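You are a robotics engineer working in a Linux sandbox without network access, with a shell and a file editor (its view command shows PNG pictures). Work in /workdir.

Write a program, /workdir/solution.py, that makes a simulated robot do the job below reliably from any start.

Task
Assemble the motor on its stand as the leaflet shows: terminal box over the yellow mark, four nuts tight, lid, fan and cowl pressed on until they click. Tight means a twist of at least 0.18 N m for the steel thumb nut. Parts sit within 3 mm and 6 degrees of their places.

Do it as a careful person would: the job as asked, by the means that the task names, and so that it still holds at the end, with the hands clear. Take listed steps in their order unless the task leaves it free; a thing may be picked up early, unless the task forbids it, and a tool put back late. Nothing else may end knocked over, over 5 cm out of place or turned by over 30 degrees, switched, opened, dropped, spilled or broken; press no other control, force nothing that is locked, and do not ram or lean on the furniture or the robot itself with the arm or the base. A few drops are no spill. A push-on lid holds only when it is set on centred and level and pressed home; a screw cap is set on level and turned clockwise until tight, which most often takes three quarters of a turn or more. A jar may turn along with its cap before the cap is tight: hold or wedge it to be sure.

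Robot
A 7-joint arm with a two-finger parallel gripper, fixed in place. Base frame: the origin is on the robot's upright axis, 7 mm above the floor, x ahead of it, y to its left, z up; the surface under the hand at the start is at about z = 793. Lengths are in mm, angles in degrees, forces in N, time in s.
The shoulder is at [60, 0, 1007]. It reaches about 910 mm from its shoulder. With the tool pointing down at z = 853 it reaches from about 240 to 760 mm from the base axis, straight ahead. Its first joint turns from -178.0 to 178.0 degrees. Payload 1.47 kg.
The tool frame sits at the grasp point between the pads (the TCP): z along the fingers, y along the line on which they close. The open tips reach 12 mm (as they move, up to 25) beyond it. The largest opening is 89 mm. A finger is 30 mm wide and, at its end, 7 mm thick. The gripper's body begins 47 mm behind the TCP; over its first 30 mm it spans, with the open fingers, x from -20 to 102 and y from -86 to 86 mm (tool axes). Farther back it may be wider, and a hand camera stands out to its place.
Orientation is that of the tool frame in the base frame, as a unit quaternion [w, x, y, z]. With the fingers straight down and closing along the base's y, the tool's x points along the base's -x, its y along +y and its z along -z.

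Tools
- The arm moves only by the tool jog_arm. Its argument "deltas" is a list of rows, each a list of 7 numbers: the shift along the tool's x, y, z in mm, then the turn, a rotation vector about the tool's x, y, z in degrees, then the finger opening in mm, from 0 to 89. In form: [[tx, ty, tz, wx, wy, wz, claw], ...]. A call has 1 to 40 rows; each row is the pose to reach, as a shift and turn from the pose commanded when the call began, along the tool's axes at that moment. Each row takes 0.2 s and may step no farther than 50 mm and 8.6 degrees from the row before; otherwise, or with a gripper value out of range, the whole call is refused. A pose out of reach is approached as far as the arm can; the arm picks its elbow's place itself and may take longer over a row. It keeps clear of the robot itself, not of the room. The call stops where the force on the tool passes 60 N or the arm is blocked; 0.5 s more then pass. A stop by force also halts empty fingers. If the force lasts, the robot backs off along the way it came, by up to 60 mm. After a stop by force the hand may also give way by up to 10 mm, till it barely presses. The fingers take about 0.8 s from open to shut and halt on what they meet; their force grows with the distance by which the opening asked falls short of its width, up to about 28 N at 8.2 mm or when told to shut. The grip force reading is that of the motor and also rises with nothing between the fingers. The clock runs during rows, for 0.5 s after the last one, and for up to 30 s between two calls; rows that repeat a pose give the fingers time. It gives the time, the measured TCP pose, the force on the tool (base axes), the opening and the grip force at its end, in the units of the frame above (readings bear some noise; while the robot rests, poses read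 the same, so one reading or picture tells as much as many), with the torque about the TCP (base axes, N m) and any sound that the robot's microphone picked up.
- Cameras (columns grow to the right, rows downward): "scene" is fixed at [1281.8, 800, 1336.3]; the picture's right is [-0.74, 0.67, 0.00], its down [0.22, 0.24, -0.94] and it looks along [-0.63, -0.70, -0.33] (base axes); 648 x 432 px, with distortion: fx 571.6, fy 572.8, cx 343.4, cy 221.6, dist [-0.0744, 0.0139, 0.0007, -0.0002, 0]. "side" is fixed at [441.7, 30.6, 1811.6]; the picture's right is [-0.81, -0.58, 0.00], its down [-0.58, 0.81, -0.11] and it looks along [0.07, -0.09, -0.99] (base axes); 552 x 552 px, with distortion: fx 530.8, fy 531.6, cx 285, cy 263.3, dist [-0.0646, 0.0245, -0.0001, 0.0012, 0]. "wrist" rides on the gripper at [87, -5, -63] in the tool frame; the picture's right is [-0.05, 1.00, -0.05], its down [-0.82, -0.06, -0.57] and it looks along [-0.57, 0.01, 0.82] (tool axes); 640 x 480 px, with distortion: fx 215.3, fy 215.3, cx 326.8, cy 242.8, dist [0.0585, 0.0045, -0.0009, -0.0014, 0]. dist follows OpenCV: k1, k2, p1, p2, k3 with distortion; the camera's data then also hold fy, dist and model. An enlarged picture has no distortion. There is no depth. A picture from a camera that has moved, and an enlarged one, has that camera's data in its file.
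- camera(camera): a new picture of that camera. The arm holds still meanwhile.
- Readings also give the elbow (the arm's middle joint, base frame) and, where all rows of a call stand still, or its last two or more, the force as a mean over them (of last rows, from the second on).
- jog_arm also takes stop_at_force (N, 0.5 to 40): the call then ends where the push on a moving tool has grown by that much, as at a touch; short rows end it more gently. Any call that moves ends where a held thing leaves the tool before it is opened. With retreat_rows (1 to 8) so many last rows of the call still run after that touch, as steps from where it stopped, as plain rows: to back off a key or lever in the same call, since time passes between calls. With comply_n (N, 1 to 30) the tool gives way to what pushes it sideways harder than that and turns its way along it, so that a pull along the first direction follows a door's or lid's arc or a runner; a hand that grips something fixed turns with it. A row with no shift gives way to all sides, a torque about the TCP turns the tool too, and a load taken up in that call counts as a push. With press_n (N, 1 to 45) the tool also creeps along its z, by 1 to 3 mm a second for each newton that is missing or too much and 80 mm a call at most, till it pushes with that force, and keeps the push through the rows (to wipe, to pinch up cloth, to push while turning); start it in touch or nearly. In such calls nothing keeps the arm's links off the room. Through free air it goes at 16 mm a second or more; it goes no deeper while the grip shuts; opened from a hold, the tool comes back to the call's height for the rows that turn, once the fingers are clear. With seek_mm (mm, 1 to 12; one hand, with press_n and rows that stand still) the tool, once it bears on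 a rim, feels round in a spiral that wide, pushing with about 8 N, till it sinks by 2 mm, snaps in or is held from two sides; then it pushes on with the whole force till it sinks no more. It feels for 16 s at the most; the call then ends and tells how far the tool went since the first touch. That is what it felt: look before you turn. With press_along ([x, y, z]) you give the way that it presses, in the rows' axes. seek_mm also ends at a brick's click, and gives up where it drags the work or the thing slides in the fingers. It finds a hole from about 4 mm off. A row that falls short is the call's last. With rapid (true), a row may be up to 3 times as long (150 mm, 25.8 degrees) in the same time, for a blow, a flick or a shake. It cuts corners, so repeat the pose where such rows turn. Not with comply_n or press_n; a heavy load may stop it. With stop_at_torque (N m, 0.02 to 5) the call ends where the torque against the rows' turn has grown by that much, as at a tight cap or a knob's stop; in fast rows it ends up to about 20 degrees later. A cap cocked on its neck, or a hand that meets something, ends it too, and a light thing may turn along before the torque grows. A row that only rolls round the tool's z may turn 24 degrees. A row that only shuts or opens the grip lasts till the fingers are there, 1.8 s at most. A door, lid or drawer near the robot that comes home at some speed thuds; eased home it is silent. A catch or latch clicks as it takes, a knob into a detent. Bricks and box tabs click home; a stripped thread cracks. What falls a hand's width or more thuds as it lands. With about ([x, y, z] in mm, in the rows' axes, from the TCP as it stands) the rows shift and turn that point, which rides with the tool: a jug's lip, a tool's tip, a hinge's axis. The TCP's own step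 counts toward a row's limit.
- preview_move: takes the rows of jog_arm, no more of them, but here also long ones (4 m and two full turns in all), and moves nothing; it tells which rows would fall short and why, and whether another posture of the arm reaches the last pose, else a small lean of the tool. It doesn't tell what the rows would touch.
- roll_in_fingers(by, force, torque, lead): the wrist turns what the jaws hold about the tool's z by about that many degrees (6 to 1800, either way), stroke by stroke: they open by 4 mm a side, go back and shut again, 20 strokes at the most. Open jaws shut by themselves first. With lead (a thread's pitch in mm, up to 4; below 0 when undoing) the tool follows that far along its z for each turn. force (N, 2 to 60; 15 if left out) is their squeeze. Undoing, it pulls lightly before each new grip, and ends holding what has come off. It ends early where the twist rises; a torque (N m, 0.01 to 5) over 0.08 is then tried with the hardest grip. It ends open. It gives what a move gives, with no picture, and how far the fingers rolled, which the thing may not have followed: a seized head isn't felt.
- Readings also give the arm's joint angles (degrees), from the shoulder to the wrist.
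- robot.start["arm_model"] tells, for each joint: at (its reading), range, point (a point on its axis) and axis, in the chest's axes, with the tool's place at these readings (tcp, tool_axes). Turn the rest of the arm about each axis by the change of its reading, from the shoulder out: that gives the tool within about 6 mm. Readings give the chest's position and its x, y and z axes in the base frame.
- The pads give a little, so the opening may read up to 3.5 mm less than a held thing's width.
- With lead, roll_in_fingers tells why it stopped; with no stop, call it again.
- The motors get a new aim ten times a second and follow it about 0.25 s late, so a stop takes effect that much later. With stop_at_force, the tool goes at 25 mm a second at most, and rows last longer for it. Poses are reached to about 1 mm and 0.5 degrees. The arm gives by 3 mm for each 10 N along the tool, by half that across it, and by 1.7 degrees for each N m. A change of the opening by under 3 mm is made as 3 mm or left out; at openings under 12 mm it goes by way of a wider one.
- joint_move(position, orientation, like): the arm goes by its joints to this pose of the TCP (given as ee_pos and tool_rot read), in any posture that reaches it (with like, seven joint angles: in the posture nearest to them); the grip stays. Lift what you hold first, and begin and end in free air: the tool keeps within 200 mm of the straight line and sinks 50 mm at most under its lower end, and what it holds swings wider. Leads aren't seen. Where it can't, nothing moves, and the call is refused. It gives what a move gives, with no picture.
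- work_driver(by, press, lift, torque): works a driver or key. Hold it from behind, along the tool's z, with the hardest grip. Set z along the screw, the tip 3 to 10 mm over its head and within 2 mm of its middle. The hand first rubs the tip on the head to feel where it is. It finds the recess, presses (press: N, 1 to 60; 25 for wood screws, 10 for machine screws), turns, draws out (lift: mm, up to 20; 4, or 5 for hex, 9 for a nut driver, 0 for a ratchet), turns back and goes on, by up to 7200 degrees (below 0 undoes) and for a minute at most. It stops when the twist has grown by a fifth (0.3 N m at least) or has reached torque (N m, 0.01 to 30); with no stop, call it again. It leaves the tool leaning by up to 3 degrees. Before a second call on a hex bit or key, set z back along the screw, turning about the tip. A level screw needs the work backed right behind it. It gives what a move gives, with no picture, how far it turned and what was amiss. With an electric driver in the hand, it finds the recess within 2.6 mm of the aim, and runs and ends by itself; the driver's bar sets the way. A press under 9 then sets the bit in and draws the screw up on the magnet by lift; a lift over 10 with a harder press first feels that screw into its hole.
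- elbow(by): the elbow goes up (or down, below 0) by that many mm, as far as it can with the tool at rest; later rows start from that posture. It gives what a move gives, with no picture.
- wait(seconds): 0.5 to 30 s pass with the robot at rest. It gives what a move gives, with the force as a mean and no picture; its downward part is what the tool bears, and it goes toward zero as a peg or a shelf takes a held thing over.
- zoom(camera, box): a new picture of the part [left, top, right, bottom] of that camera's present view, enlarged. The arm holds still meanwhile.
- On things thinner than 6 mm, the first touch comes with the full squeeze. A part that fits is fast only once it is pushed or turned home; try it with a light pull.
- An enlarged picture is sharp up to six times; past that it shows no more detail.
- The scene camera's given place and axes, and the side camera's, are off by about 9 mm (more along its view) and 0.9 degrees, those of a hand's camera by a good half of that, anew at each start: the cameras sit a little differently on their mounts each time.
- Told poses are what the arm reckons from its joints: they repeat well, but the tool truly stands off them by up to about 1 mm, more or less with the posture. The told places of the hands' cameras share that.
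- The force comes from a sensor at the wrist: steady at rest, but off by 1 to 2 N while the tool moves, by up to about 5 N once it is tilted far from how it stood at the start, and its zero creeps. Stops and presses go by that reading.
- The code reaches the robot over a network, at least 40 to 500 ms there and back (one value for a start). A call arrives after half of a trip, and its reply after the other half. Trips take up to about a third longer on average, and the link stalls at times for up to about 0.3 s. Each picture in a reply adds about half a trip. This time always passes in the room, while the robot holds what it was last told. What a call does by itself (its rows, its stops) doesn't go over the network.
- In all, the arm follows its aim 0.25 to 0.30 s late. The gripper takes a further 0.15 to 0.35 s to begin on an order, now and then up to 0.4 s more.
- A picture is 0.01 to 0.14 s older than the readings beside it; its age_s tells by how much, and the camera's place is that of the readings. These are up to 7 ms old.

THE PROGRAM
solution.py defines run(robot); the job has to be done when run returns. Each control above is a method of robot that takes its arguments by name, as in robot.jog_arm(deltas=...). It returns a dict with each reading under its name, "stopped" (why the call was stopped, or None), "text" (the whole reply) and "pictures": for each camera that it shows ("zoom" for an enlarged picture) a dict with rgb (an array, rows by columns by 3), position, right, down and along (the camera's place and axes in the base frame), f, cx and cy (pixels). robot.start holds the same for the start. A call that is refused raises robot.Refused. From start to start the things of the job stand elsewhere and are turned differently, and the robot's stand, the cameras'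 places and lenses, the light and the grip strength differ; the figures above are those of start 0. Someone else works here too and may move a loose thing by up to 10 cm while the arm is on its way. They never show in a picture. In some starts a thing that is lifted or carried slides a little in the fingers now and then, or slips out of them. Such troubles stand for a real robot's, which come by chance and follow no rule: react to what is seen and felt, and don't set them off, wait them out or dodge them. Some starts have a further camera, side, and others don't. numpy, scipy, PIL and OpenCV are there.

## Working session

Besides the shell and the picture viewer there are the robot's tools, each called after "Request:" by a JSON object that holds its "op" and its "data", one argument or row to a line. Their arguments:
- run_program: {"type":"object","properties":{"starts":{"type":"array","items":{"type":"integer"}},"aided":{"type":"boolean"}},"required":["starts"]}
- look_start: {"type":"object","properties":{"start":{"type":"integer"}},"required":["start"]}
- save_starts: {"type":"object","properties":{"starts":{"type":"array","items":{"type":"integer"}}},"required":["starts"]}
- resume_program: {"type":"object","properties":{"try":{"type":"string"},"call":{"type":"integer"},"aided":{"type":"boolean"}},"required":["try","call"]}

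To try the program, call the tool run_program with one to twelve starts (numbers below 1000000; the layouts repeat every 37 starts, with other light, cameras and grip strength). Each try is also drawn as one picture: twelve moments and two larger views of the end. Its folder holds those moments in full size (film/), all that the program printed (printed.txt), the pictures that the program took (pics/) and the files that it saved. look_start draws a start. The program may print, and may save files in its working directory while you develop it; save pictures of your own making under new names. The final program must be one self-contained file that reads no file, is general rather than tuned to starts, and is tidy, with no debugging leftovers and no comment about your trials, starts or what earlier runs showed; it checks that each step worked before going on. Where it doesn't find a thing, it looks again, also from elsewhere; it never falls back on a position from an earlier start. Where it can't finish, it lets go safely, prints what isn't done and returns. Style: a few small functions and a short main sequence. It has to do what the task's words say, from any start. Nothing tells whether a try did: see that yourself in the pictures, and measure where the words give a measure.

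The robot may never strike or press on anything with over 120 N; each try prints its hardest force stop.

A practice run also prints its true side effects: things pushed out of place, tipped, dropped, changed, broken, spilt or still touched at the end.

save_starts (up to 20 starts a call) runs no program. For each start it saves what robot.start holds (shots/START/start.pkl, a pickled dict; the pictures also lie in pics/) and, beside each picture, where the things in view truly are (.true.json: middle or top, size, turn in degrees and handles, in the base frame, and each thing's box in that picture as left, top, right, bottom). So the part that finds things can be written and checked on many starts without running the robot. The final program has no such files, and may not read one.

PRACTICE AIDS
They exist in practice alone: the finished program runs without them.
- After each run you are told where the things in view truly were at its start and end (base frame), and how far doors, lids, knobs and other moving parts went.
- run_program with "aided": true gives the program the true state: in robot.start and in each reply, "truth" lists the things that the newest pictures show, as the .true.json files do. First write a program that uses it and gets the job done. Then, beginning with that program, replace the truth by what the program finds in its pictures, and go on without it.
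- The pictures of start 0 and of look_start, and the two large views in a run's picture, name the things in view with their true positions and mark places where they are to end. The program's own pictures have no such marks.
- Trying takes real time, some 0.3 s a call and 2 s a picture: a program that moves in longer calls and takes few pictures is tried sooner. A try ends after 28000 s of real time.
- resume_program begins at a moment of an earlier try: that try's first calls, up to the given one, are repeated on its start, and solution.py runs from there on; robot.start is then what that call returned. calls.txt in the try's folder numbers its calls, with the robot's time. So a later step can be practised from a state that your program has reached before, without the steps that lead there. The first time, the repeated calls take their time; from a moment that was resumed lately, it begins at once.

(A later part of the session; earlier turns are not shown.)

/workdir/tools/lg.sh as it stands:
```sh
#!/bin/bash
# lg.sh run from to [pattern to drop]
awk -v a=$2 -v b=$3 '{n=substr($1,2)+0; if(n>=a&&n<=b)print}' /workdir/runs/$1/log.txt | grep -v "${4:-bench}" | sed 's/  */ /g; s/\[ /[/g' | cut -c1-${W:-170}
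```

```bash
cd /workdir && W=150 tools/lg.sh 049_start75 100 300 'bench\|hunches\|take$\|] gap\|ends\|base moved' | grep -v "see$" ; echo; W=150 tools/lg.sh 049_start52 160 300 'bench\|hunches\|take$\|ends' | awk '/gap/{g++; if(g>4&&g%8)next}1'
```

```text
[101] took terminal board opening 28.0 off [-0.29 0.08 -0.25 0.05 0.25 -0.53]
[104] fit022 terminal board [263.96 434.67 940.55] yaw 177.9 tilt 0.7 score 0.98 check_load
[104] slid 0.18 [-0.04 0.48 -0.57 0.31 0.02 -0.03] opening 28.0
[110] sits? terminal board [0.19 0.2 0.69] tilt 0.2 yaw -0.3 score 1.09
[110] STEP 5 install ['terminal box lid'] sim 271 real 903
[118] fit025 terminal box lid [148.81 293.48 808.81] yaw 160.0 tilt 0.0 score 1.11 revisit
[118] sits? terminal box lid [-109.65 -146.72 -93.92] tilt 0.0 yaw 162.2 score 1.11
[118] PLAN seat on stator terminal box lid w 40.3 tilt 0 cost 3.0 r312 att [-0. 0. -3.] bend 40 -> r475 att [0. 0. -157.] bend 58 tip 0
[123] TROUBLE step 5 call 123: the fingers missed the terminal box lid <install put_on fetch pick_up take> 
[124] STEP 5 install ['terminal box lid'] sim 311 real 971
[130] fit027 terminal box lid [145.15 298.84 805.41] yaw 165.5 tilt 0.0 score -0.00 revisit
[136] fit028 terminal box lid [145.89 297.52 804.19] yaw 163.5 tilt 0.0 score -0.10 search
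[171] fit029 terminal box lid [213.25 293.21 808.94] yaw 160.2 tilt 0.0 score 1.13 revisit
[171] sits? terminal box lid [-45.25 -144.52 -93.79] tilt 0.0 yaw 162.4 score 1.13
[171] PLAN seat on stator terminal box lid w 40.3 tilt 0 cost 3.0 r336 att [-0. -0. 8.] bend 39 -> r475 att [0. 0. -157.] bend 58 tip 0
[177] took terminal box lid opening 40.0 off [0.18 0.16 0.58 0.09 0.07 -0.2 ]
[181] fit033 terminal box lid [264.49 436.33 942.59] yaw -2.1 tilt 0.5 score 1.02 check_load
[181] slid 1.30 [0.38 0.64 0.76 -0.51 0.08 -0.04] opening 40.0
[197] sits? terminal box lid [-0.01 0.43 0.75] tilt 0.7 yaw -0.2 score 1.08
[208] ! jog_arm {'heard': 'snap'}
[208] pressed [-0.58 -10.32 41.78] [0. 0. -1.7] snap
[212] sits? terminal box lid [-0.21 -0.72 0.02] tilt 0.1 yaw -0.4 score 1.28
[212] STEP 6 install ['rotor'] sim 525 real 1349
[220] fit038 rotor [236.99 581.14 827.41] yaw -175.6 tilt 90.1 score 0.98 revisit
[220] sits? rotor [-33.42 90.93 -3.38] tilt 90.1 yaw 0.0 score 0.98
[220] PLAN seat on stand rotor none
[220] sits? rotor [-174.9 6.69 13.01] tilt 90.1 yaw 0.0 score 0.98
[220] PLAN seat on rotor holder rotor w 37 tilt -65 cost 13.7 r645 att [21. 14. -56.] bend 93 -> r640 att [65. -8. 83.] bend 85 tip 0
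[226] took rotor opening 36.4 off [0.95 0.03 -0.33 0.27 0.13 0.06]
[229] fit042 rotor [404.07 543.7 869.94] yaw 138.7 tilt 2.2 score 0.47 check_load
[229] slid 3.65 [-10.86 0.13 1.33 -0. 7.22 -0.02] opening 36.4
[229] TROUBLE step 6 call 229: the rotor has slipped <install put_on fetch stand_rotor_up put_on insert line_up check_load> 
[235] STEP 6 install ['rotor'] sim 602 real 1452
[243] fit043 rotor [98.24 362.92 827.02] yaw 154.2 tilt 89.8 score 0.95 revisit
[243] sits? rotor [-161.79 -133.56 -3.77] tilt 89.8 yaw 0.0 score 0.95
[243] PLAN seat on stand rotor none
[243] sits? rotor [-268.98 -234.19 12.61] tilt 89.8 yaw 0.0 score 0.95
[243] PLAN seat on rotor holder rotor w 37 tilt -65 cost 13.0 r396 att [-21. 13. 59.] bend 61 -> r640 att [65. -8. 83.] bend 85 tip 0
[249] took rotor opening 36.4 off [0.7 0.06 -0.06 0.05 0.26 -0.08]
[252] fit047 rotor [403.49 544.62 868.1 ] yaw 139.2 tilt 6.1 score 0.54 check_load
[252] slid 4.54 [5.88 -0.23 0.08 -0.27 -6.5 -0.02] opening 36.4
[252] TROUBLE step 6 call 252: the rotor has slipped <install put_on fetch stand_rotor_up put_on insert line_up check_load> 
[258] STEP 6 install ['rotor'] sim 685 real 1580
[264] fit048 rotor [97.59 362.77 826.98] yaw 154.9 tilt 89.7 score 0.94 revisit
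[264] sits? rotor [-162.43 -133.73 -3.81] tilt 89.7 yaw 0.0 score 0.94
[264] PLAN seat on stand rotor none
[264] sits? rotor [-269.6 -234.46 12.57] tilt 89.7 yaw 0.0 score 0.94
[264] PLAN seat on rotor holder rotor w 37 tilt -65 cost 13.0 r396 att [-21. 13. 59.] bend 61 -> r640 att [65. -8. 83.] bend 85 tip 0
[270] took rotor opening 36.4 off [0.4 -0.01 -0.31 -0.09 -0.17 -0.08]
[273] fit052 rotor [408.66 539.98 869.1 ] yaw 139.0 tilt 3.3 score 0.85 check_load
[273] slid 2.96 [-1.13 0.49 0.29 -0.01 2.71 0.01] opening 36.4
[279] sits? rotor [-0.22 0.95 -0.3 ] tilt 0.1 yaw 0.0 score 1.23
[285] fit055 rotor [407.75 541.39 815.33] yaw -3.6 tilt 0.3 score 1.04 revisit
[285] PLAN seat on stand rotor w 9.6 tilt 0 cost 0.1 r644 att [0. 0. -1.] bend 75 -> r530 att [-0. 0. -25.] bend 65 tip 0
[291] took rotor opening 9.5 off [-0.02 0.14 0.2 0.24 -0.2 0.02]
[294] fit059 rotor [265.67 488.92 945.81] yaw -17.8 tilt 0.2 score 0.88 check_load
[294] slid 0.60 [-0.56 0.03 0.31 -0.16 0.09 -0. ] opening 9.5
[300] sits? rotor [-0.8 -1.54 0.36] tilt 0.8 yaw 0.0 score 1.07
[300] STEP 7 install ['ball bearing'] sim 816 real 1750

[163] fit034 rotor [332.96 498.31 825.91] yaw 100.3 tilt 90.4 score 1.06 revisit
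[163] sits? rotor [-171.4 15.27 -3.08] tilt 90.4 yaw 0.0 score 1.06
[163] PLAN seat on stand rotor none
[163] sits? rotor [-21.64 309.08 13.44] tilt 90.4 yaw 0.0 score 1.06
[163] PLAN seat on rotor holder rotor none
[163] PLAN seat on rotor holder rotor w 37 tilt -65 cost 13.6 r351 att [-13. -22. 149.] bend 16 -> r596 att [62. 19. 107.] bend 110 tip 0
[163] PLAN aside rotor w 37 tilt 95 cost 13.6 r519 att [-3. 3. 44.] bend 51 -> r358 att [2. 4. -30.] bend 44 tip 89
[165] fit035 rotor [333.1 498.49 825.95] yaw 100.2 tilt 90.4 score 1.10 see
[169] took rotor opening 37.2 off [-0.55 -0.07 0.48 -0.07 -0.01 0.31]
[180] fit038 rotor [460.06 121.58 825.32] yaw 48.7 tilt 90.0 score 1.12 revisit
[180] PLAN seat on rotor holder rotor w 37 tilt -65 cost 13.6 r353 att [-13. -22. 149.] bend 16 -> r596 att [62. 19. 107.] bend 110 tip 0
[184] fit039 rotor [459.88 121.53 825.37] yaw 48.7 tilt 90.0 score 1.14 see
[188] took rotor opening 36.3 off [-0.08 -0.08 0.3 0.03 -0.02 0.14]
[191] fit042 rotor [562.23 307.03 867.69] yaw 136.0 tilt 7.5 score 0.88 check_load
[191] slid 4.01 [6.76 -0.36 0.9 -0.13 -2.46 0.01] opening 36.3
[192] fit043 rotor holder [572.16 299.58 806.97] yaw 46.1 tilt 0.0 score 0.70 see
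[192] base moved [1.09 -1.08 0. -0. 0. 0.02]
[194] gap 39.7 [-0.8 -0.4 -3.2] [0.06 0.13]
[196] gap 39.8 [-0.5 -0.2 -3.4] [0.69 -0.06]
[198] gap 39.9 [-0.9 -0.1 -3.5] [1.78 0.17]
[200] gap 39.5 [-0.9 0. -3.3] [-0.47 -0.01]
[208] gap 39.8 [-1. 0.2 -3.4] [3.16 0.15]
[224] gap 39.7 [-0.9 0. -3.6] [0.76 -2.65]
[226] fit044 rotor [568.37 302.01 866.83] yaw 136.0 tilt 5.3 score 0.93 check_load
[226] slid 0.32 [-0.05 -0.1 -0.37 -0.15 -0.07 0. ] opening 36.3
[227] fit045 rotor holder [571.91 299.41 806.97] yaw 46.1 tilt 0.0 score 0.31 see
[227] base moved [-0.3 0.06 0. -0. 0. 0. ]
[243] gap 39.8 [-1.1 -0.2 -3.3] [2.76 -0.55]
[259] gap 39.9 [-0.9 0.1 -3.8] [0.35 -2.98]
[259] TROUBLE step 6 call 259: the rotor does not go onto its seat <install put_on fetch stand_rotor_up put_on insert> 0.0, -0.0001], [0.0, 1.0, 0.0],
[266] STEP 6 install ['rotor'] sim 653 real 1463
[272] fit046 rotor [341.14 170.47 824.74] yaw -43.9 tilt 89.8 score 1.06 revisit
[272] sits? rotor [87.04 -186.62 -4.25] tilt 89.8 yaw 0.0 score 1.06
[272] PLAN seat on stand rotor none
[272] sits? rotor [-253.21 76.99 12.27] tilt 89.8 yaw 0.0 score 1.06
[272] PLAN seat on rotor holder rotor w 37 tilt -55 cost 12.6 r361 att [30. 18. -59.] bend 69 -> r586 att [49. -26. 62.] bend 58 tip 0
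[274] fit047 rotor [341.73 170.7 824.82] yaw -44.3 tilt 89.8 score 1.04 see
[278] took rotor opening 36.3 off [0.54 -0.35 0.42 0.37 -0.09 -0.1 ]
[281] fit050 rotor [572.35 298.53 867.27] yaw 91.0 tilt 0.8 score 1.11 check_load
[281] slid 0.46 [-0.42 -0.22 0.35 0.04 0.14 -0. ] opening 36.3
[282] fit051 rotor holder [572.17 299.58 806.97] yaw 46.1 tilt 0.0 score 0.00 see
[282] base moved [0. -0. 0. -0. -0. 0.]
[287] fit052 rotor [571.66 299.63 813.77] yaw 91.1 tilt 0.1 score 1.25 see
[287] sits? rotor [-0.31 0.4 1.31] tilt 0.1 yaw 0.0 score 1.25
[293] fit053 rotor [570.88 299.99 812.53] yaw 3.5 tilt 0.3 score 1.16 revisit
[293] PLAN seat on stand rotor w 9.6 tilt 0 cost 0.2 r592 att [0. 0. -12.] bend 67 -> r513 att [-0. -0. 41.] bend 64 tip 0
[295] fit054 rotor [570.71 300.22 812.56] yaw 3.6 tilt 0.3 score 1.26 see
[299] took rotor opening 9.7 off [0.34 0.11 0. -0.09 -0.04 0.03]
```

```bash
cd /workdir && ls && wc -l src/*.py && cat tools/build.sh && cat src/10_geometry.py src/20_shapes.py
```

```text
__pycache__
dev
pics
runs
shots
solution.py
src
src_v0
src_v1
start0
tmp
tools
   83 src/10_geometry.py
  257 src/20_shapes.py
  212 src/30_vision.py
   39 src/35_search.py
  140 src/38_bench.py
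  174 src/40_arm.py
   27 src/45_eye.py
  138 src/50_plan.py
   27 src/55_seats.py
  295 src/60_handler.py
  267 src/70_job.py
 1659 total
#!/bin/bash
# usage: build.sh [LAST] [RESUME] [MAXT]
cd /workdir; { for f in src/*.py dev/dbg.py; do cat $f; echo; echo; done; echo "LAST=${1:-99}; RESUME='$2'; MAXT=${3:-8}"; } > solution.py; python3 -m py_compile solution.py
"""Assembles the motor on its stand, in the order of the leaflet.

Things are found by matching their edges in the wrist camera's pictures. Poses are 4 x 4 matrices in
the base frame; lengths are in mm, angles in degrees, forces in N.
"""
from contextlib import suppress
from dataclasses import dataclass, replace
from functools import lru_cache, partial
from itertools import chain, product

import cv2
import numpy as np
from scipy.spatial.transform import Rotation


class Trouble(Exception):
    """A step did not go as it should."""


# ---------------------------------------------------------------- poses

UP = np.array([0.0, 0.0, 1.0])


def motion(six):
    """The pose for a shift followed by a rotation vector, or a stack of them."""
    six = np.array(six, float)
    pose = np.zeros(six.shape[:-1] + (4, 4))
    pose[..., :3, :3] = Rotation.from_rotvec(six[..., 3:], degrees=True).as_matrix()
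    pose[..., :3, 3], pose[..., 3, 3] = six[..., :3], 1
    return pose


def six_of(pose):
    return np.r_[pose[:3, 3], Rotation.from_matrix(pose[:3, :3]).as_rotvec(degrees=True)]


def shift(x=0.0, y=0.0, z=0.0):
    return motion([x, y, z, 0, 0, 0])


def turn(x=0.0, y=0.0, z=0.0):
    return motion([0, 0, 0, x, y, z])


def inverse(pose):
    return np.linalg.inv(pose)


def carry(pose, points):
    return np.asarray(points, float) @ pose[:3, :3].T + pose[:3, 3]


def about(point, change):
    """The change, made about a point instead of the origin."""
    return shift(*point) @ change @ shift(*-np.asarray(point, float))


def norm(vectors):
    return np.sqrt(np.sum(np.square(vectors), axis=-1))


def unit(vectors):
    return vectors / (norm(vectors)[..., None] + 1e-9)


def wrap(angle, period=360.0):
    return (angle + period / 2) % period - period / 2


def heading(vector):
    return np.degrees(np.arctan2(vector[1], vector[0]))


def angle_between(a, b):
    return np.degrees(np.arctan2(norm(np.cross(a, b)), np.dot(a, b)))


def grid(centre, radius, step):
    """Points of a level disc."""
    ticks = np.arange(-(radius // step), radius // step + 1) * step
    points = np.stack(np.meshgrid(ticks, ticks, [0.0]), -1).reshape(-1, 3)
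    return centre + points[norm(points) <= radius]
# ---------------------------------------------------------------- shapes

# An edge is a row: point, tangent, the side it is seen from, rod radius, colour channel, polarity.
# Its tone tells what the inner (left) side has more of; polarity 0 takes either way, channel 3 any colour.
ANY, LIGHT, DARK, GLOSSY = (0, 0), (0, 1), (0, -1), (3, 0)
RED, NOT_RED, BLUE, NOT_BLUE, YELLOW = (1, 1), (1, -1), (2, 1), (2, -1), (2, -1)
CHANNELS = np.array([[1 / 3, 1 / 3, 1 / 3], [0.5, -0.5, 0], [-0.25, -0.25, 0.5]], np.float32)
STUDS = [(36.8 * a, 36.8 * b) for a, b in ((1, 1), (-1, -1), (-1, 1), (1, -1))]


def ring(radius, z, tone, at=(0, 0), side=0, count=32):
    """A level circle; side 1 is seen on its near half only, side -1 on its far half."""
    angles = (np.arange(count) + 0.3) * 2 * np.pi / count
    return [[at[0] + radius * c, at[1] + radius * s, z, -s, c, 0, side * c, side * s, 0, 0, *tone]
            for c, s in zip(np.cos(angles), np.sin(angles))]


def stroke(start, end, tone, side=0, count=6, rod=0.0):
    start, end = np.array(start, float), np.array(end, float)
    along = unit(end - start)
    return [[*(start + (end - start) * (k + 0.5) / count), *along, *(side * np.cross(along, UP)), rod, *tone]
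            for k in range(count)]


def outline(corners, z, tone, side=0, count=6):
    """A level polygon, anticlockwise."""
    return [edge for a, b in zip(corners, [*corners[1:], corners[0]])
            for edge in stroke([*a, z], [*b, z], tone, side, count)]


def oblong(half_x, half_y, z, tone, at=(0, 0), side=0, count=6):
    corners = [(at[0] + a * half_x, at[1] + b * half_y) for a, b in ((-1, -1), (1, -1), (1, 1), (-1, 1))]
    return outline(corners, z, tone, side, count)


def flanks(radius, low, high, tone, at=(0, 0), count=6):
    """The two outlines of an upright cylinder."""
    ends = [*at, low], [*at, high]
    return stroke(*ends, tone, 0, count, radius) + stroke(*ends[::-1], tone, 0, count, radius)


def knurl(radius, z):
    return [[*edge[:3], *UP, *edge[6:]] for edge in ring(radius, z, ANY, side=1, count=27)]


def block_from_below(half_x, half_y, high):
    return oblong(half_x, half_y, 0, ANY, side=-1) + oblong(half_x, half_y, high, ANY, side=1) + [
        edge for x, y in product((-half_x, half_x), (-half_y, half_y)) for edge in stroke([x, y, 0], [x, y, high], ANY)]


def seen_from(*groups):
    """Shuffled edges, the level ones marked as seen from above (1), from below (-1) or both."""
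    edges = [[*edge, way * (edge[5] == 0)] for way, group in groups for edge in group]
    return np.random.default_rng(0).permutation(np.float32(edges).reshape(-1, 13))


def turned(edges, rotation):
    edges = np.array(edges, float)
    edges[:, :9] = carry(rotation, edges[:, :9].reshape(-1, 3)).reshape(-1, 9)
    return edges.tolist()


# A solid is an upright prism: middle x and y, half sizes, corner radius, lower and upper z.
def block(half_x, half_y, low, high, at=(0, 0)):
    return [*at, half_x, half_y, 0, low, high]


def drum(radius, low, high, at=(0, 0)):
    return [*at, 0, 0, radius, low, high]


def distance_to(solids, points):
    """The signed distance of each point from the nearest of the solids."""
    nearest = np.full(points.shape[:-1], np.inf)
    for x, y, half_x, half_y, radius, low, high in solids:
        dx, dy = np.abs(points[..., 0] - x) - half_x, np.abs(points[..., 1] - y) - half_y
        across = np.hypot(np.maximum(dx, 0), np.maximum(dy, 0)) + np.minimum(np.maximum(dx, dy), 0) - radius
        along = np.maximum(low - points[..., 2], points[..., 2] - high)
        outside = np.hypot(np.maximum(across, 0), np.maximum(along, 0))
        nearest = np.minimum(nearest, outside + np.minimum(np.maximum(across, along), 0))
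    return nearest


def skin_of(solids, step=4.0):
    """Points on the tops and sides of the solids."""
    def ticks(low, high):
        return np.linspace(low, high, int(np.ceil((high - low) / step)) + 1)

    points = []
    for x, y, half_x, half_y, radius, low, high in solids:
        if radius:
            rim = [(radius * np.cos(a), radius * np.sin(a)) for a in ticks(0, 3 * np.pi * radius) / radius / 1.5]
            top = grid(np.zeros(3), radius, step)[:, :2]
        else:
            top = list(product(ticks(-half_x, half_x), ticks(-half_y, half_y)))
            rim = [(a, b) for a, b in top if abs(a) == half_x or abs(b) == half_y]
        points += [(x + a, y + b, high) for a, b in top]
        points += [(x + a, y + b, z) for a, b in rim for z in ticks(low, high)]
    return np.array(points, float)


class Shape:
    """A kind of thing, upright on its origin. It looks the same after a turn by period (0: any turn).

    It is found by its bold edges, which pictures commonly show with that clarity, and once it has tumbled also by
    those under it. The fine ones only serve to place it more exactly.
    """

    def __init__(self, name, period, clarity, solids, bold=(), fine=(), under=(), hollows=(), grain=4.0):
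        self.name, self.period, self.clarity, self.solids, self.hollows = name, period, clarity, solids, hollows
        self.bold, self.fine = seen_from((0, bold)), seen_from((0, fine))
        self.tumbled = seen_from((1, bold), (-1, under)) if under else self.bold
        skin = skin_of(solids, grain)
        self.skin = skin[distance_to(hollows, skin) > 0]
        self.middle = UP * self.skin[:, 2].max() / 2
        self.radius = norm(self.skin - self.middle).max()

    def resting(self, tilt):
        """The pose in which it touches level ground with that tilt, its middle over the origin."""
        pose = tilt @ shift(*-self.middle)
        return shift(z=-carry(pose, self.skin)[:, 2].min()) @ pose


STAND = Shape(
    "stand", 360, 0.6,
    [block(66, 70, 0, 14), block(46, 46, 14, 47), drum(29.5, 47, 51)] + [drum(3, 47, 144, at) for at in STUDS],
    oblong(35.1, 8.1, 14, YELLOW, (0, -58.95), count=10) + oblong(46.1, 46.1, 46.55, BLUE, side=-1, count=12)
    + ring(29.5, 50.8, NOT_BLUE) + ring(25.8, 53, BLUE) + ring(19.1, 56, NOT_BLUE) + ring(6.8, 51.1, DARK, count=16)
    + sum((flanks(2.97, 60, 124, ANY, at, 5) + ring(2.03, 144.1, ANY, at, count=8) for at in STUDS), []))
HOLDER = Shape(
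    "rotor holder", 90, 0.62, [block(25, 25, 0, 5), drum(13, 5, 43.3)],
    ring(13, 43.3, ANY) + ring(5.5, 43.1, DARK, count=24) + flanks(13, 8, 40, ANY)
    + oblong(25, 25, 4.5, ANY, side=-1) + oblong(25, 25, 0.5, ANY, side=1),
    hollows=[drum(5.5, 5, 99)])
LEAFLET = Shape(
    "leaflet", 360, 0.75, [block(210, 155, -9, 0, (0, 155))],
    oblong(32, 34, 0, DARK, (121, 51), count=8) + ring(8, 0, DARK, (-131.5, 90), count=10)
    + ring(8.5, 0, DARK, (-161.5, 68), count=8) + stroke([-73, 31, 0], [-33, 17, 0], DARK)
    + stroke([-33, 17, 0], [-8.5, 41, 0], DARK) + stroke([-32, 92, 0], [-48, 92, 0], DARK, count=3)
    + stroke([-189, 202, 0], [-153, 191.5, 0], DARK) + stroke([-153, 191.5, 0], [-133.5, 213, 0], DARK),
    grain=9.0)
BEARING = Shape(
    "ball bearing", 0, 0.75, [drum(15, 0, 9)],
    ring(12.22, 9, RED, count=40) + ring(8.02, 9, NOT_RED) + ring(6.06, 9, ANY, count=12),
    under=ring(12.22, 0, NOT_RED) + ring(8.02, 0, RED) + ring(15, 0, ANY, side=1) + ring(15, 9, ANY, side=1)
    + flanks(15, 1, 8, ANY, count=4))
STATOR = Shape(
    "stator", 360, 0.7,
    [drum(35.4, 0, 76.4), drum(33, 76, 80), block(20, 16, 40, 46, (0, -53)), block(17, 13, 46, 53.5, (0, -53))],
    ring(29.9, 79.8, ANY, count=40) + ring(33, 79.8, ANY, side=-1) + flanks(35.3, 5, 75, ANY)
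    + oblong(19.7, 15.7, 45.7, DARK, (0, -53), -1, 10) + oblong(20, 16, 40.8, DARK, (0, -53), 1, 10),
    under=ring(33, 79.8, ANY, side=1) + ring(33, 0, ANY) + ring(29.9, 0, ANY) + oblong(20, 16, 45.7, LIGHT, (0, -53), 1),
    hollows=[drum(29.9, 62, 99), drum(20, -9, 99)])
BOARD = Shape(
    "terminal board", 180, 0.65, [block(14, 10, 0, 17)] + [drum(1.5, 17, 21.6, (x, 0)) for x in (-8.5, 0, 8.5)],
    oblong(14.05, 10.05, 17, ANY, count=8) + oblong(14, 10, 0, ANY, side=1, count=4)
    + sum((ring(3.05, 18.6, YELLOW, (x, 0), count=14) for x in (-8.5, 0, 8.5)), []),
    under=block_from_below(14, 10, 17)
    + sum((flanks(3, 17.4, 19, YELLOW, (x, 0), 2) + flanks(1.5, 19.5, 21.5, YELLOW, (x, 0), 2)
           + ring(1.5, 21.8, BLUE, (x, 0), 1, 6) for x in (-8.5, 0, 8.5)), []))
LID = Shape(
    "terminal box lid", 360, 0.7, [block(20.2, 16.2, 0, 24.5)],
    outline([(-8.05, -7.05), (8.05, -7.05), (0, 7.1)], 26.2, YELLOW, count=10)
    + oblong(20, 16, 25.4, ANY, side=-1, count=10) + oblong(20.25, 16.25, 0, ANY, side=1, count=8),
    under=block_from_below(20.2, 16.2, 25.4) + oblong(17.5, 13.5, 0, LIGHT, count=10))
ROTOR = Shape(
    "rotor", 0, 0.52, [drum(4.8, 0, 138.5), drum(7, 38, 95), drum(16.5, 44, 88), drum(18.5, 49, 83)],
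    flanks(18.55, 49, 83, DARK, count=10) + flanks(4.8, 3, 37, ANY, count=8) + flanks(4.8, 97, 135, ANY, count=8)
    + ring(18.5, 49, DARK, side=1) + ring(18.5, 83, LIGHT, side=1) + ring(16.3, 88, ANY, count=24)
    + ring(4, 138.4, ANY, count=10),
    fine=ring(4, 0.1, ANY, count=20) + ring(4, 138.4, ANY, count=20))
SHIELD = Shape(
    "end shield", 90, 0.52,
    [drum(33, 0, 17.2), drum(31, 17, 18.8)] + [drum(9, 6.5, 12.7, (k * x, k * y)) for x, y in STUDS for k in (0.75, 1)],
    ring(5.95, 18.75, NOT_BLUE, side=1, count=16) + ring(33, 17.15, BLUE, side=-1, count=40)
    + sum((ring(3.73, 12.7, ANY, at, count=10) + ring(8.95, 12.7, BLUE, at, -1, 14)
           + ring(8.95, 6.55, BLUE, at, 1, 14) for at in STUDS), []),
    under=ring(15.3, 2.5, LIGHT) + ring(19.2, 0, DARK) + ring(25.8, 2.3, LIGHT) + ring(29.7, 4.6, DARK)
    + sum((ring(3.73, 6.5, ANY, at, count=10) + ring(8.95, 6.55, NOT_BLUE, at, -1, 14)
           + ring(8.95, 12.7, NOT_BLUE, at, 1, 14) for at in STUDS), []),
    hollows=[drum(31, -9, 5)])
NUT = Shape(
    "thumb nut", 0, 0.65, [drum(7, 0, 5), drum(11.7, 5, 15.3)],
    ring(3.3, 16, DARK) + ring(11.2, 15.8, ANY) + ring(11.7, 5.3, ANY, side=1, count=20),
    under=ring(3.3, 1.1, LIGHT, count=20) + ring(4.4, 0, ANY, count=20) + ring(6.9, 0, ANY) + ring(11.2, 5.1, ANY)
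    + ring(11.7, 15.5, ANY, side=1, count=20) + ring(7, 0, ANY, side=1, count=14) + flanks(7, 0.5, 4.5, ANY, count=3)
    + flanks(11.8, 6, 15, ANY, count=4) + knurl(11.7, 8.5) + knurl(11.7, 12.5),
    hollows=[drum(4.4, -9, 1.5)])
# In the shade of the hand, a nut's bore may be lighter than its top.
IN_HAND = {NUT: Shape(NUT.name, 0, NUT.clarity, NUT.solids,
                      ring(3.3, 16, ANY) + ring(11.2, 15.8, ANY) + ring(11.7, 5.3, ANY, side=1, count=20))}
FAN = Shape(
    "cooling fan", 45, 0.55,
    [drum(29, 0, 2), drum(9, 2, 23.4), block(28.5, 0.8, 2, 10.3), block(0.8, 28.5, 2, 10.3)],
    ring(9.03, 23, ANY, side=-1) + ring(8.3, 24, ANY, side=1) + ring(29.05, 1.9, ANY)
    + flanks(9.05, 12, 22, ANY, count=3)
    + sum((turned(stroke([11, y, 10.35], [28, y, 10.35], ANY, count=3), turn(z=angle))
           for angle in range(0, 360, 45) for y in (-0.82, 0.82)), []),
    under=ring(29.05, 0, ANY) + ring(5, 0, ANY, count=16))
COWL = Shape(
    "fan cowl", 0, 0.62, [drum(35.4, 0, 38)],
    ring(35.47, 37.9, GLOSSY, side=-1, count=48) + ring(35.4, 0, BLUE, side=1) + flanks(35.45, 3, 36, BLUE)
    + ring(28.97, 39.4, GLOSSY, side=1) + ring(23.6, 39.4, GLOSSY, side=-1) + ring(20.45, 39.4, GLOSSY, side=1)
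    + ring(15.07, 39.4, GLOSSY, side=-1, count=20),
    under=ring(35.4, 0, NOT_BLUE, side=-1) + ring(35.4, 37.5, NOT_BLUE, side=1) + ring(34, 0, LIGHT, side=1)
    + sum((ring(radius, 37.4, GLOSSY, count=24) for radius in (29.1, 23.5, 20.5, 15)), []),
    hollows=[drum(32.5, -9, 37.3)])


# How far a thing may be from where it is thought to be: along and about x, y and z.
ON_TABLE, ANYHOW, FIRM = (4, 4, 0.2, 0, 0, 6), (5, 5, 5, 6, 6, 6), (1, 1, 0, 0, 0, 0.3)


@dataclass(eq=False)
class Thing:
    shape: Shape
    pose: np.ndarray
    play: tuple = ON_TABLE
    score: float = 0.0

    @property
    def middle(self):
        return carry(self.pose, self.shape.middle)

    @property
    def edges(self):
        return self.shape.bold if self.pose[2, 2] > 0.8 else self.shape.tumbled

    @property
    def clarity(self):
        return self.shape.clarity * (1 if self.edges is self.shape.bold else 0.84)

    @property
    def skin(self):
        return carry(self.pose, self.shape.skin)

    def distance_to(self, points):
        local = carry(inverse(self.pose), points)
        return np.maximum(distance_to(self.shape.solids, local), -distance_to(self.shape.hollows, local))


def tip_reach(opening):
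    """How far the finger tips stand beyond the TCP: they swing on 55 mm links."""
    return np.sqrt(55 ** 2 - (opening / 2 - 9) ** 2) - 30


@lru_cache
def hand(opening):
    """The fingers, their links, the body, the camera and the wrist, in the tool frame."""
    tip, inner = tip_reach(opening), opening / 2
    finger = [(15.5, 7, 14, 0), (15.5, 14, 41, 14), (15.5, 18, 52, 40), (13, 25, 58, 50), (13, 32, 72, 57),
              (7, 53 - 0.11 * opening, 110, 66)]
    fingers = [block(half_x, thick / 2, tip - back, tip - front, (0, side * (inner + thick / 2)))
               for half_x, thick, back, front in finger for side in (-1, 1)]
    body = [block(23, 51, -80, -47), block(38, 51, -150, -80), block(27, 16, -128, -68, (-28, 0)),
            block(42, 20, -130, -50, (70, 0)), drum(48, -295, -150)]
    return Shape("hand", 360, 1, fingers + body, grain=25.0)
```

```bash
cd /workdir && cat src/30_vision.py src/35_search.py
```

```text
# ---------------------------------------------------------------- pictures

def camera_pose(picture):
    axes = np.column_stack([picture["right"], picture["down"], picture["along"]])
    return motion([*picture["position"], *Rotation.from_matrix(axes).as_rotvec(degrees=True)])


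class View:
    """An undistorted picture, with its camera and the hand that carries it."""

    def __init__(self, picture, correction, carrier):
        self.told = camera_pose(picture)
        self.pose = self.told @ correction
        self.focal, self.centre = picture["f"], complex(picture["cx"], picture["cy"])
        self.tones = np.log(picture["rgb"].astype(np.float32) + 20) @ CHANNELS.T
        self.carrier = carrier
        self.picture = picture  #DBG

    def project(self, points):
        """Pixels as complex numbers: column + i row."""
        seen = carry(inverse(self.pose), points)
        return (seen[..., 0] + 1j * seen[..., 1]) / np.maximum(seen[..., 2], 1) * self.focal + self.centre

    def shows(self, pixels, margin=2):
        rows, columns = self.tones.shape[:2]
        return ((pixels.real >= margin) & (pixels.real < columns - 1 - margin)
                & (pixels.imag >= margin) & (pixels.imag < rows - 1 - margin))

    def scale_at(self, point):
        """Pixels to the mm."""
        return self.focal / max(carry(inverse(self.pose), point)[2], 30)

    def slopes(self, blur):
        """The gradient of each channel as a complex number, levelling off at 1 on a clear edge."""
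        smooth = cv2.GaussianBlur(self.tones, (0, 0), blur)
        slope = with_strongest(cv2.Sobel(smooth, -1, 1, 0) + 1j * cv2.Sobel(smooth, -1, 0, 1)) * np.float32(blur / 8)
        return slope / (np.abs(slope) + np.float32(0.02))

    def shows_steel_at(self, points):
        """Whether the picture is neither dark nor red there."""
        usual = np.percentile(self.tones[::8, ::8], 75, axis=(0, 1))
        light, red, _ = sample(self.tones, self.project([points]))[0].mean(axis=0) - usual
        return light > -0.85 and red < 0.06

    def hides(self, points, screens):
        lens = self.pose[:3, 3]
        return hidden_from(lens, points, screens) | hidden_from(lens, points, [self.carrier], housing=50)


def with_strongest(channels):
    strongest = np.take_along_axis(channels, np.abs(channels).argmax(axis=-1)[..., None], axis=-1)
    return np.concatenate([channels, strongest], axis=-1)


def hidden_from(lens, points, screens, housing=0):
    """Which points lie behind one of the screening things."""
    steps = np.r_[0.8, 1.6, np.arange(2.5, 40, 1.5), np.arange(40, 500, 3.0)]
    lengths = np.maximum(norm(lens - points) - housing, 1)
    steps = np.minimum(steps[steps < lengths.max()], lengths[:, None])
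    rays = points[:, None] + unit(lens - points)[:, None] * steps[..., None]
    hidden = np.zeros(rays.shape[:2], bool)
    for thing in screens:
        near = norm(rays - thing.middle) < thing.shape.radius
        if near.any():
            hidden[near] |= thing.distance_to(rays[near]) < -0.35
    return hidden.any(axis=1)


def sample(image, pixels):
    return cv2.remap(image, pixels.real.astype(np.float32), pixels.imag.astype(np.float32), cv2.INTER_LINEAR,
                     borderMode=cv2.BORDER_REPLICATE)


def trace(view, poses, edges):
    """Pixels, inward normals and visibility of the edges, for poses in the camera's frame."""
    axes = np.swapaxes(poses[..., :3, :3], -1, -2)
    points = edges[:, 0:3] @ axes + poses[..., None, :3, 3]
    tangents, sides, rods = edges[:, 3:6] @ axes, edges[:, 6:9] @ axes, edges[:, 9:10]
    if rods.any():
        toward = np.sum(points * tangents, -1, keepdims=True) * tangents - points
        lean = np.minimum(rods / (norm(toward)[..., None] + 1e-6), 1)
        toward = unit(toward)
        points = points + rods * (lean * toward + np.sqrt(1 - lean ** 2) * np.cross(tangents, toward))
    flat = (points[..., 0] + 1j * points[..., 1]) / np.maximum(points[..., 2], 1)
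    along = tangents[..., 0] + 1j * tangents[..., 1] - flat * tangents[..., 2]
    pixels = flat * view.focal + view.centre
    facing = np.sum(sides * points, -1) <= 0
    if edges[:, 12].any():
        grazing = np.abs(edges[:, 12]) * (0.3 - 0.6 * norm(edges[:, 6:9])) * points[..., 2]
        facing &= edges[:, 12] * np.sum(axes[..., 2:, :] * points, -1) <= -grazing
    return pixels, -1j * along / (np.abs(along) + 1e-9), facing, points


def sights_of(thing, edges, views, screens):
    """Pairs of a view and those of the thing's edges that it shows."""
    sights = []
    for view in views:
        pixels, _, facing, points = trace(view, inverse(view.pose) @ thing.pose, edges)
        shown = facing & view.shows(pixels)
        if shown.any():
            shown[shown] = ~view.hides(carry(view.pose, points[shown]), [thing, *screens])
        sights += [(view, edges[shown])] * int(shown.sum() >= 8)
    return sights


def nearest_edges(view, pixels, normals, edges, span):
    """The best edge of the picture within span pixels along each normal, and how clear it is (0 to 1)."""
    offsets = np.linspace(-1, 1, 25)
    gap = max(0.8, span / 10)
    smooth = cv2.GaussianBlur(view.tones, (0, 0), gap)
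    line = pixels[:, None] + normals[:, None] * offsets * span
    rows = np.arange(len(edges))
    rise = sum(way * sample(smooth, line + normals[:, None] * (way * gap + aside))
               for way, aside in product((1, -1), (-2j, 0, 2j)))
    rise = with_strongest(rise)[rows, :, edges[:, 10].astype(int)] / 3
    rise = np.where(edges[:, 11:12] == 0, np.abs(rise), np.maximum(rise * edges[:, 11:12], 0))
    before, here, after = rise[:, :-2], rise[:, 1:-1], rise[:, 2:]
    clear = np.where((here >= before) & (here > after), here ** 2 / (here ** 2 + 0.02 ** 2), 0)
    best = (clear * here ** 0.3 * (1 - 0.6 * offsets[1:-1] ** 2)).argmax(axis=1)
    before, here, after = before[rows, best], here[rows, best], after[rows, best]
    between = np.clip((after - before) / (2 * (2 * here - before - after) + 1e-9), -0.5, 0.5)
    return line[rows, best + 1] + normals * between * span / 12, clear[rows, best]


def adjust(sights, relative, values, spread, spans):
    """Changes the values until relative(values, view), a pose in the camera, puts the edges on those of the views.

    spread tells how far each value is likely to be from 0, and spans how far to look for edges in each round.
    """
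    values, spread, free = np.array(values, float), np.array(spread, float), np.flatnonzero(spread)
    for span in spans if sights else ():
        misses, slopes, weights = [], [], []
        for view, edges in sights:
            pixels, normals, _, points = trace(view, relative(values, view), edges)
            scale = view.focal / max(np.median(points[:, 2]), 30)
            found, clear = nearest_edges(view, pixels, normals, edges, max(span * scale, 2))
            nudged = [trace(view, relative(values + 0.01 * np.eye(len(values))[k], view), edges)[0] for k in free]
            slopes.append(((np.array(nudged) - pixels) / normals).real.T / 0.01 / scale)
            misses.append(((found - pixels) / normals).real / scale)
            weights.append(clear)
        miss, slope, clear = np.concatenate(misses), np.concatenate(slopes), np.concatenate(weights)
        step, slack = np.zeros(len(free)), max(span / 4, 0.4 / scale)
        for widen in (3, 2, 1, 1, 1):
            weight = clear / (1 + ((miss - slope @ step) / (slack * widen)) ** 2) ** 2 / (2 * slack) ** 2
            step = np.linalg.solve(slope.T @ (slope * weight[:, None]) + np.diag(spread[free] ** -2),
                                   slope.T @ (weight * miss) - values[free] / spread[free] ** 2)
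        values[free] += step
    return values


def likeness(view, slopes, poses, edges):
    """For each pose in the camera's frame, how well the edges agree with the picture's slopes (up to 1)."""
    scores = []
    for batch in np.array_split(poses.astype(np.float32), len(poses) * len(edges) // 20000 + 1):
        pixels, normals, facing, _ = trace(view, batch, edges)
        shown = view.shows(pixels) & facing
        pixels = (pixels + np.complex64(0.5 + 0.5j)) * shown
        slope = slopes[pixels.imag.astype(int), pixels.real.astype(int), edges[:, 10].astype(int)] * normals.conj()
        across = np.where(edges[:, 11] == 0, np.abs(slope.real), slope.real * edges[:, 11])
        scores.append(np.sum((across - 0.7 * np.abs(slope.imag)) * shown, axis=1) / np.maximum(facing.sum(axis=1), 1))
    return np.concatenate(scores)


def agreement(sights, poses, middle, blur):
    """For each pose, the sum of the likeness of all edges in sight, in pictures blurred by so many mm."""
    return sum((len(edges) * likeness(view, view.slopes(max(1.2, blur * view.scale_at(middle))),
                                      inverse(view.pose) @ poses, edges) for view, edges in sights), np.zeros(len(poses)))


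def evidence(thing, edges, views, screens):
    """How clearly the views show these edges of the thing; a mere glimpse of them counts for less."""
    sights, glimpse = sights_of(thing, edges, views, screens), 0.3 * min(len(edges), len(thing.shape.bold))
    counts = {view: glimpse for view in views
              if view.shows(view.project(thing.middle)) and not view.hides(thing.middle[None], screens)[0]}
    counts |= {view: max(len(shown), counts.get(view, 0)) for view, shown in sights}
    total = agreement(sights, thing.pose[None], thing.middle, 0.4)[0]
    return float(total / max(sum(counts.values()), glimpse) / thing.clarity)


def fit(thing, views, screens=(), axes=np.eye(3)):
    """The thing where the views show it, within its play along and about the axes."""
    pivot = shift(*thing.middle)
    pivot[:3, :3] = axes
    rest, play, dice = inverse(pivot) @ thing.pose, np.array(thing.play, float), np.random.default_rng(0)
    sights, best = sights_of(thing, thing.edges, views, screens), np.zeros((1, 6))
    for share in (1.0, 0.35, 0.15, 0.07):
        tries = best[dice.integers(len(best), size=700)] + share * dice.normal(size=(700, 6)) * (play > 0.5)
        scores = agreement(sights, pivot @ motion(tries * play) @ rest, thing.middle, 0.4 + 0.25 * share * play[:3].max())
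        best = tries[np.argsort(0.5 * norm(tries) ** 2 - scores)[:12]]
    found = replace(thing, pose=pivot @ motion(best[0] * play) @ rest)
    sights = sights_of(found, np.r_[thing.edges, thing.shape.fine], views, screens)
    six = adjust(sights, lambda values, view: inverse(view.pose) @ pivot @ motion(values) @ rest,
                 best[0] * play, play, (2, 1.5, 1.5, 1, 0.7, 0.7))
    found = replace(thing, pose=pivot @ motion(six) @ rest)
    found.score = evidence(found, thing.edges, views, screens)
    DBG.fit(found, views, screens)  #DBG
    return found


def calibrate(stand, views):
    """The stand and the correction to the camera's told pose that fit all views together."""
    correction = np.eye(4)
    for spans in ((14, 14, 10, 10, 7), (7, 5, 4, 3, 2), (2, 1.5, 1, 0.7, 0.7)):
        values = adjust(sights_of(stand, STAND.bold, views, []),
                        lambda guess, view: inverse(view.pose @ motion(guess[6:])) @ stand.pose @ motion(guess[:6]),
                        np.zeros(12), [20, 20, 20, 0, 0, 10, 5, 5, 5, 0.7, 0.7, 0.7], spans)
        stand, correction = Thing(STAND, stand.pose @ motion(values[:6]), FIRM), correction @ motion(values[6:])
        for view in views:
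            view.pose = view.told @ correction
    stand.score = evidence(stand, STAND.bold, views, [])
    DBG.fit(stand, views, [])  #DBG
    return stand, correction
def candidates(shape, rest, view, level, count, screens=()):
    """The likeliest places in a view for a shape that rests in this way on a surface at that level."""
    step, camera = np.clip(shape.radius / 9, 3.0, 9.0), inverse(view.pose)
    swing = min(20.0, 80 * step / shape.radius)
    centre = view.pose[:3, 3] + view.pose[:3, 2] * (level - view.pose[2, 3]) / view.pose[2, 2]
    blur = max(1.0, 0.55 * step * view.scale_at(centre))
    places = grid(centre, 400, step)
    places = places[view.shows(view.project(places + carry(rest, shape.middle)))]
    slopes, poses, scores, models = view.slopes(blur), [], [], []
    for yaw in np.arange(0, (shape.period or 1) if abs(rest[2, 2]) > 0.99 else 360, swing):
        model = Thing(shape, shift(*centre) @ turn(z=yaw) @ rest)
        edges = model.edges
        if len(edges) > len(shape.bold):
            points = carry(view.pose, trace(view, camera @ model.pose, edges)[3])
            edges = edges[~hidden_from(view.pose[:3, 3], points, [model])]
        tries = np.tile(camera @ turn(z=yaw) @ rest, (len(places), 1, 1))
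        tries[:, :3, 3] += places @ camera[:3, :3].T
        tries = tries[np.argsort(-likeness(view, slopes, tries, edges[:28]))[:len(tries) // 50 + 10]]
        poses.extend(view.pose @ tries)
        scores.extend(likeness(view, slopes, tries, edges))
        models += [edges] * len(tries)
    poses, left = np.reshape(poses, (-1, 4, 4)), np.argsort(scores)[::-1]
    middles = poses[:, :3, :3] @ shape.middle + poses[:, :3, 3]
    nudges = motion(np.array(list(product(np.linspace(-0.8, 0.8, 5), repeat=3))) @ np.diag([step] * 5 + [swing])[[0, 1, 5]])
    slopes, found = view.slopes(max(0.8, blur / 2.5)), []
    while len(left) and len(found) < 3 * count:
        pose, middle = poses[left[0]], middles[left[0]]
        alike = norm(middles[left] - middle) < 2.5 * step
        if not view.hides(middle[None], screens)[0] and (shape is not NUT or view.shows_steel_at(carry(pose, NUT.skin))):
            tries = about(middle, nudges) @ pose
            scores = likeness(view, slopes, camera @ tries, models[left[0]])
            found.append(Thing(shape, tries[scores.argmax()], score=scores.max() / model.clarity))
            alike &= norm(poses[left, :3, :2] - pose[:3, :2]).max(axis=1) < 0.4
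        left = left[~alike]
    return best_first(found)[:count]


def best_first(things):
    return sorted(things, key=lambda thing: -thing.score)
```

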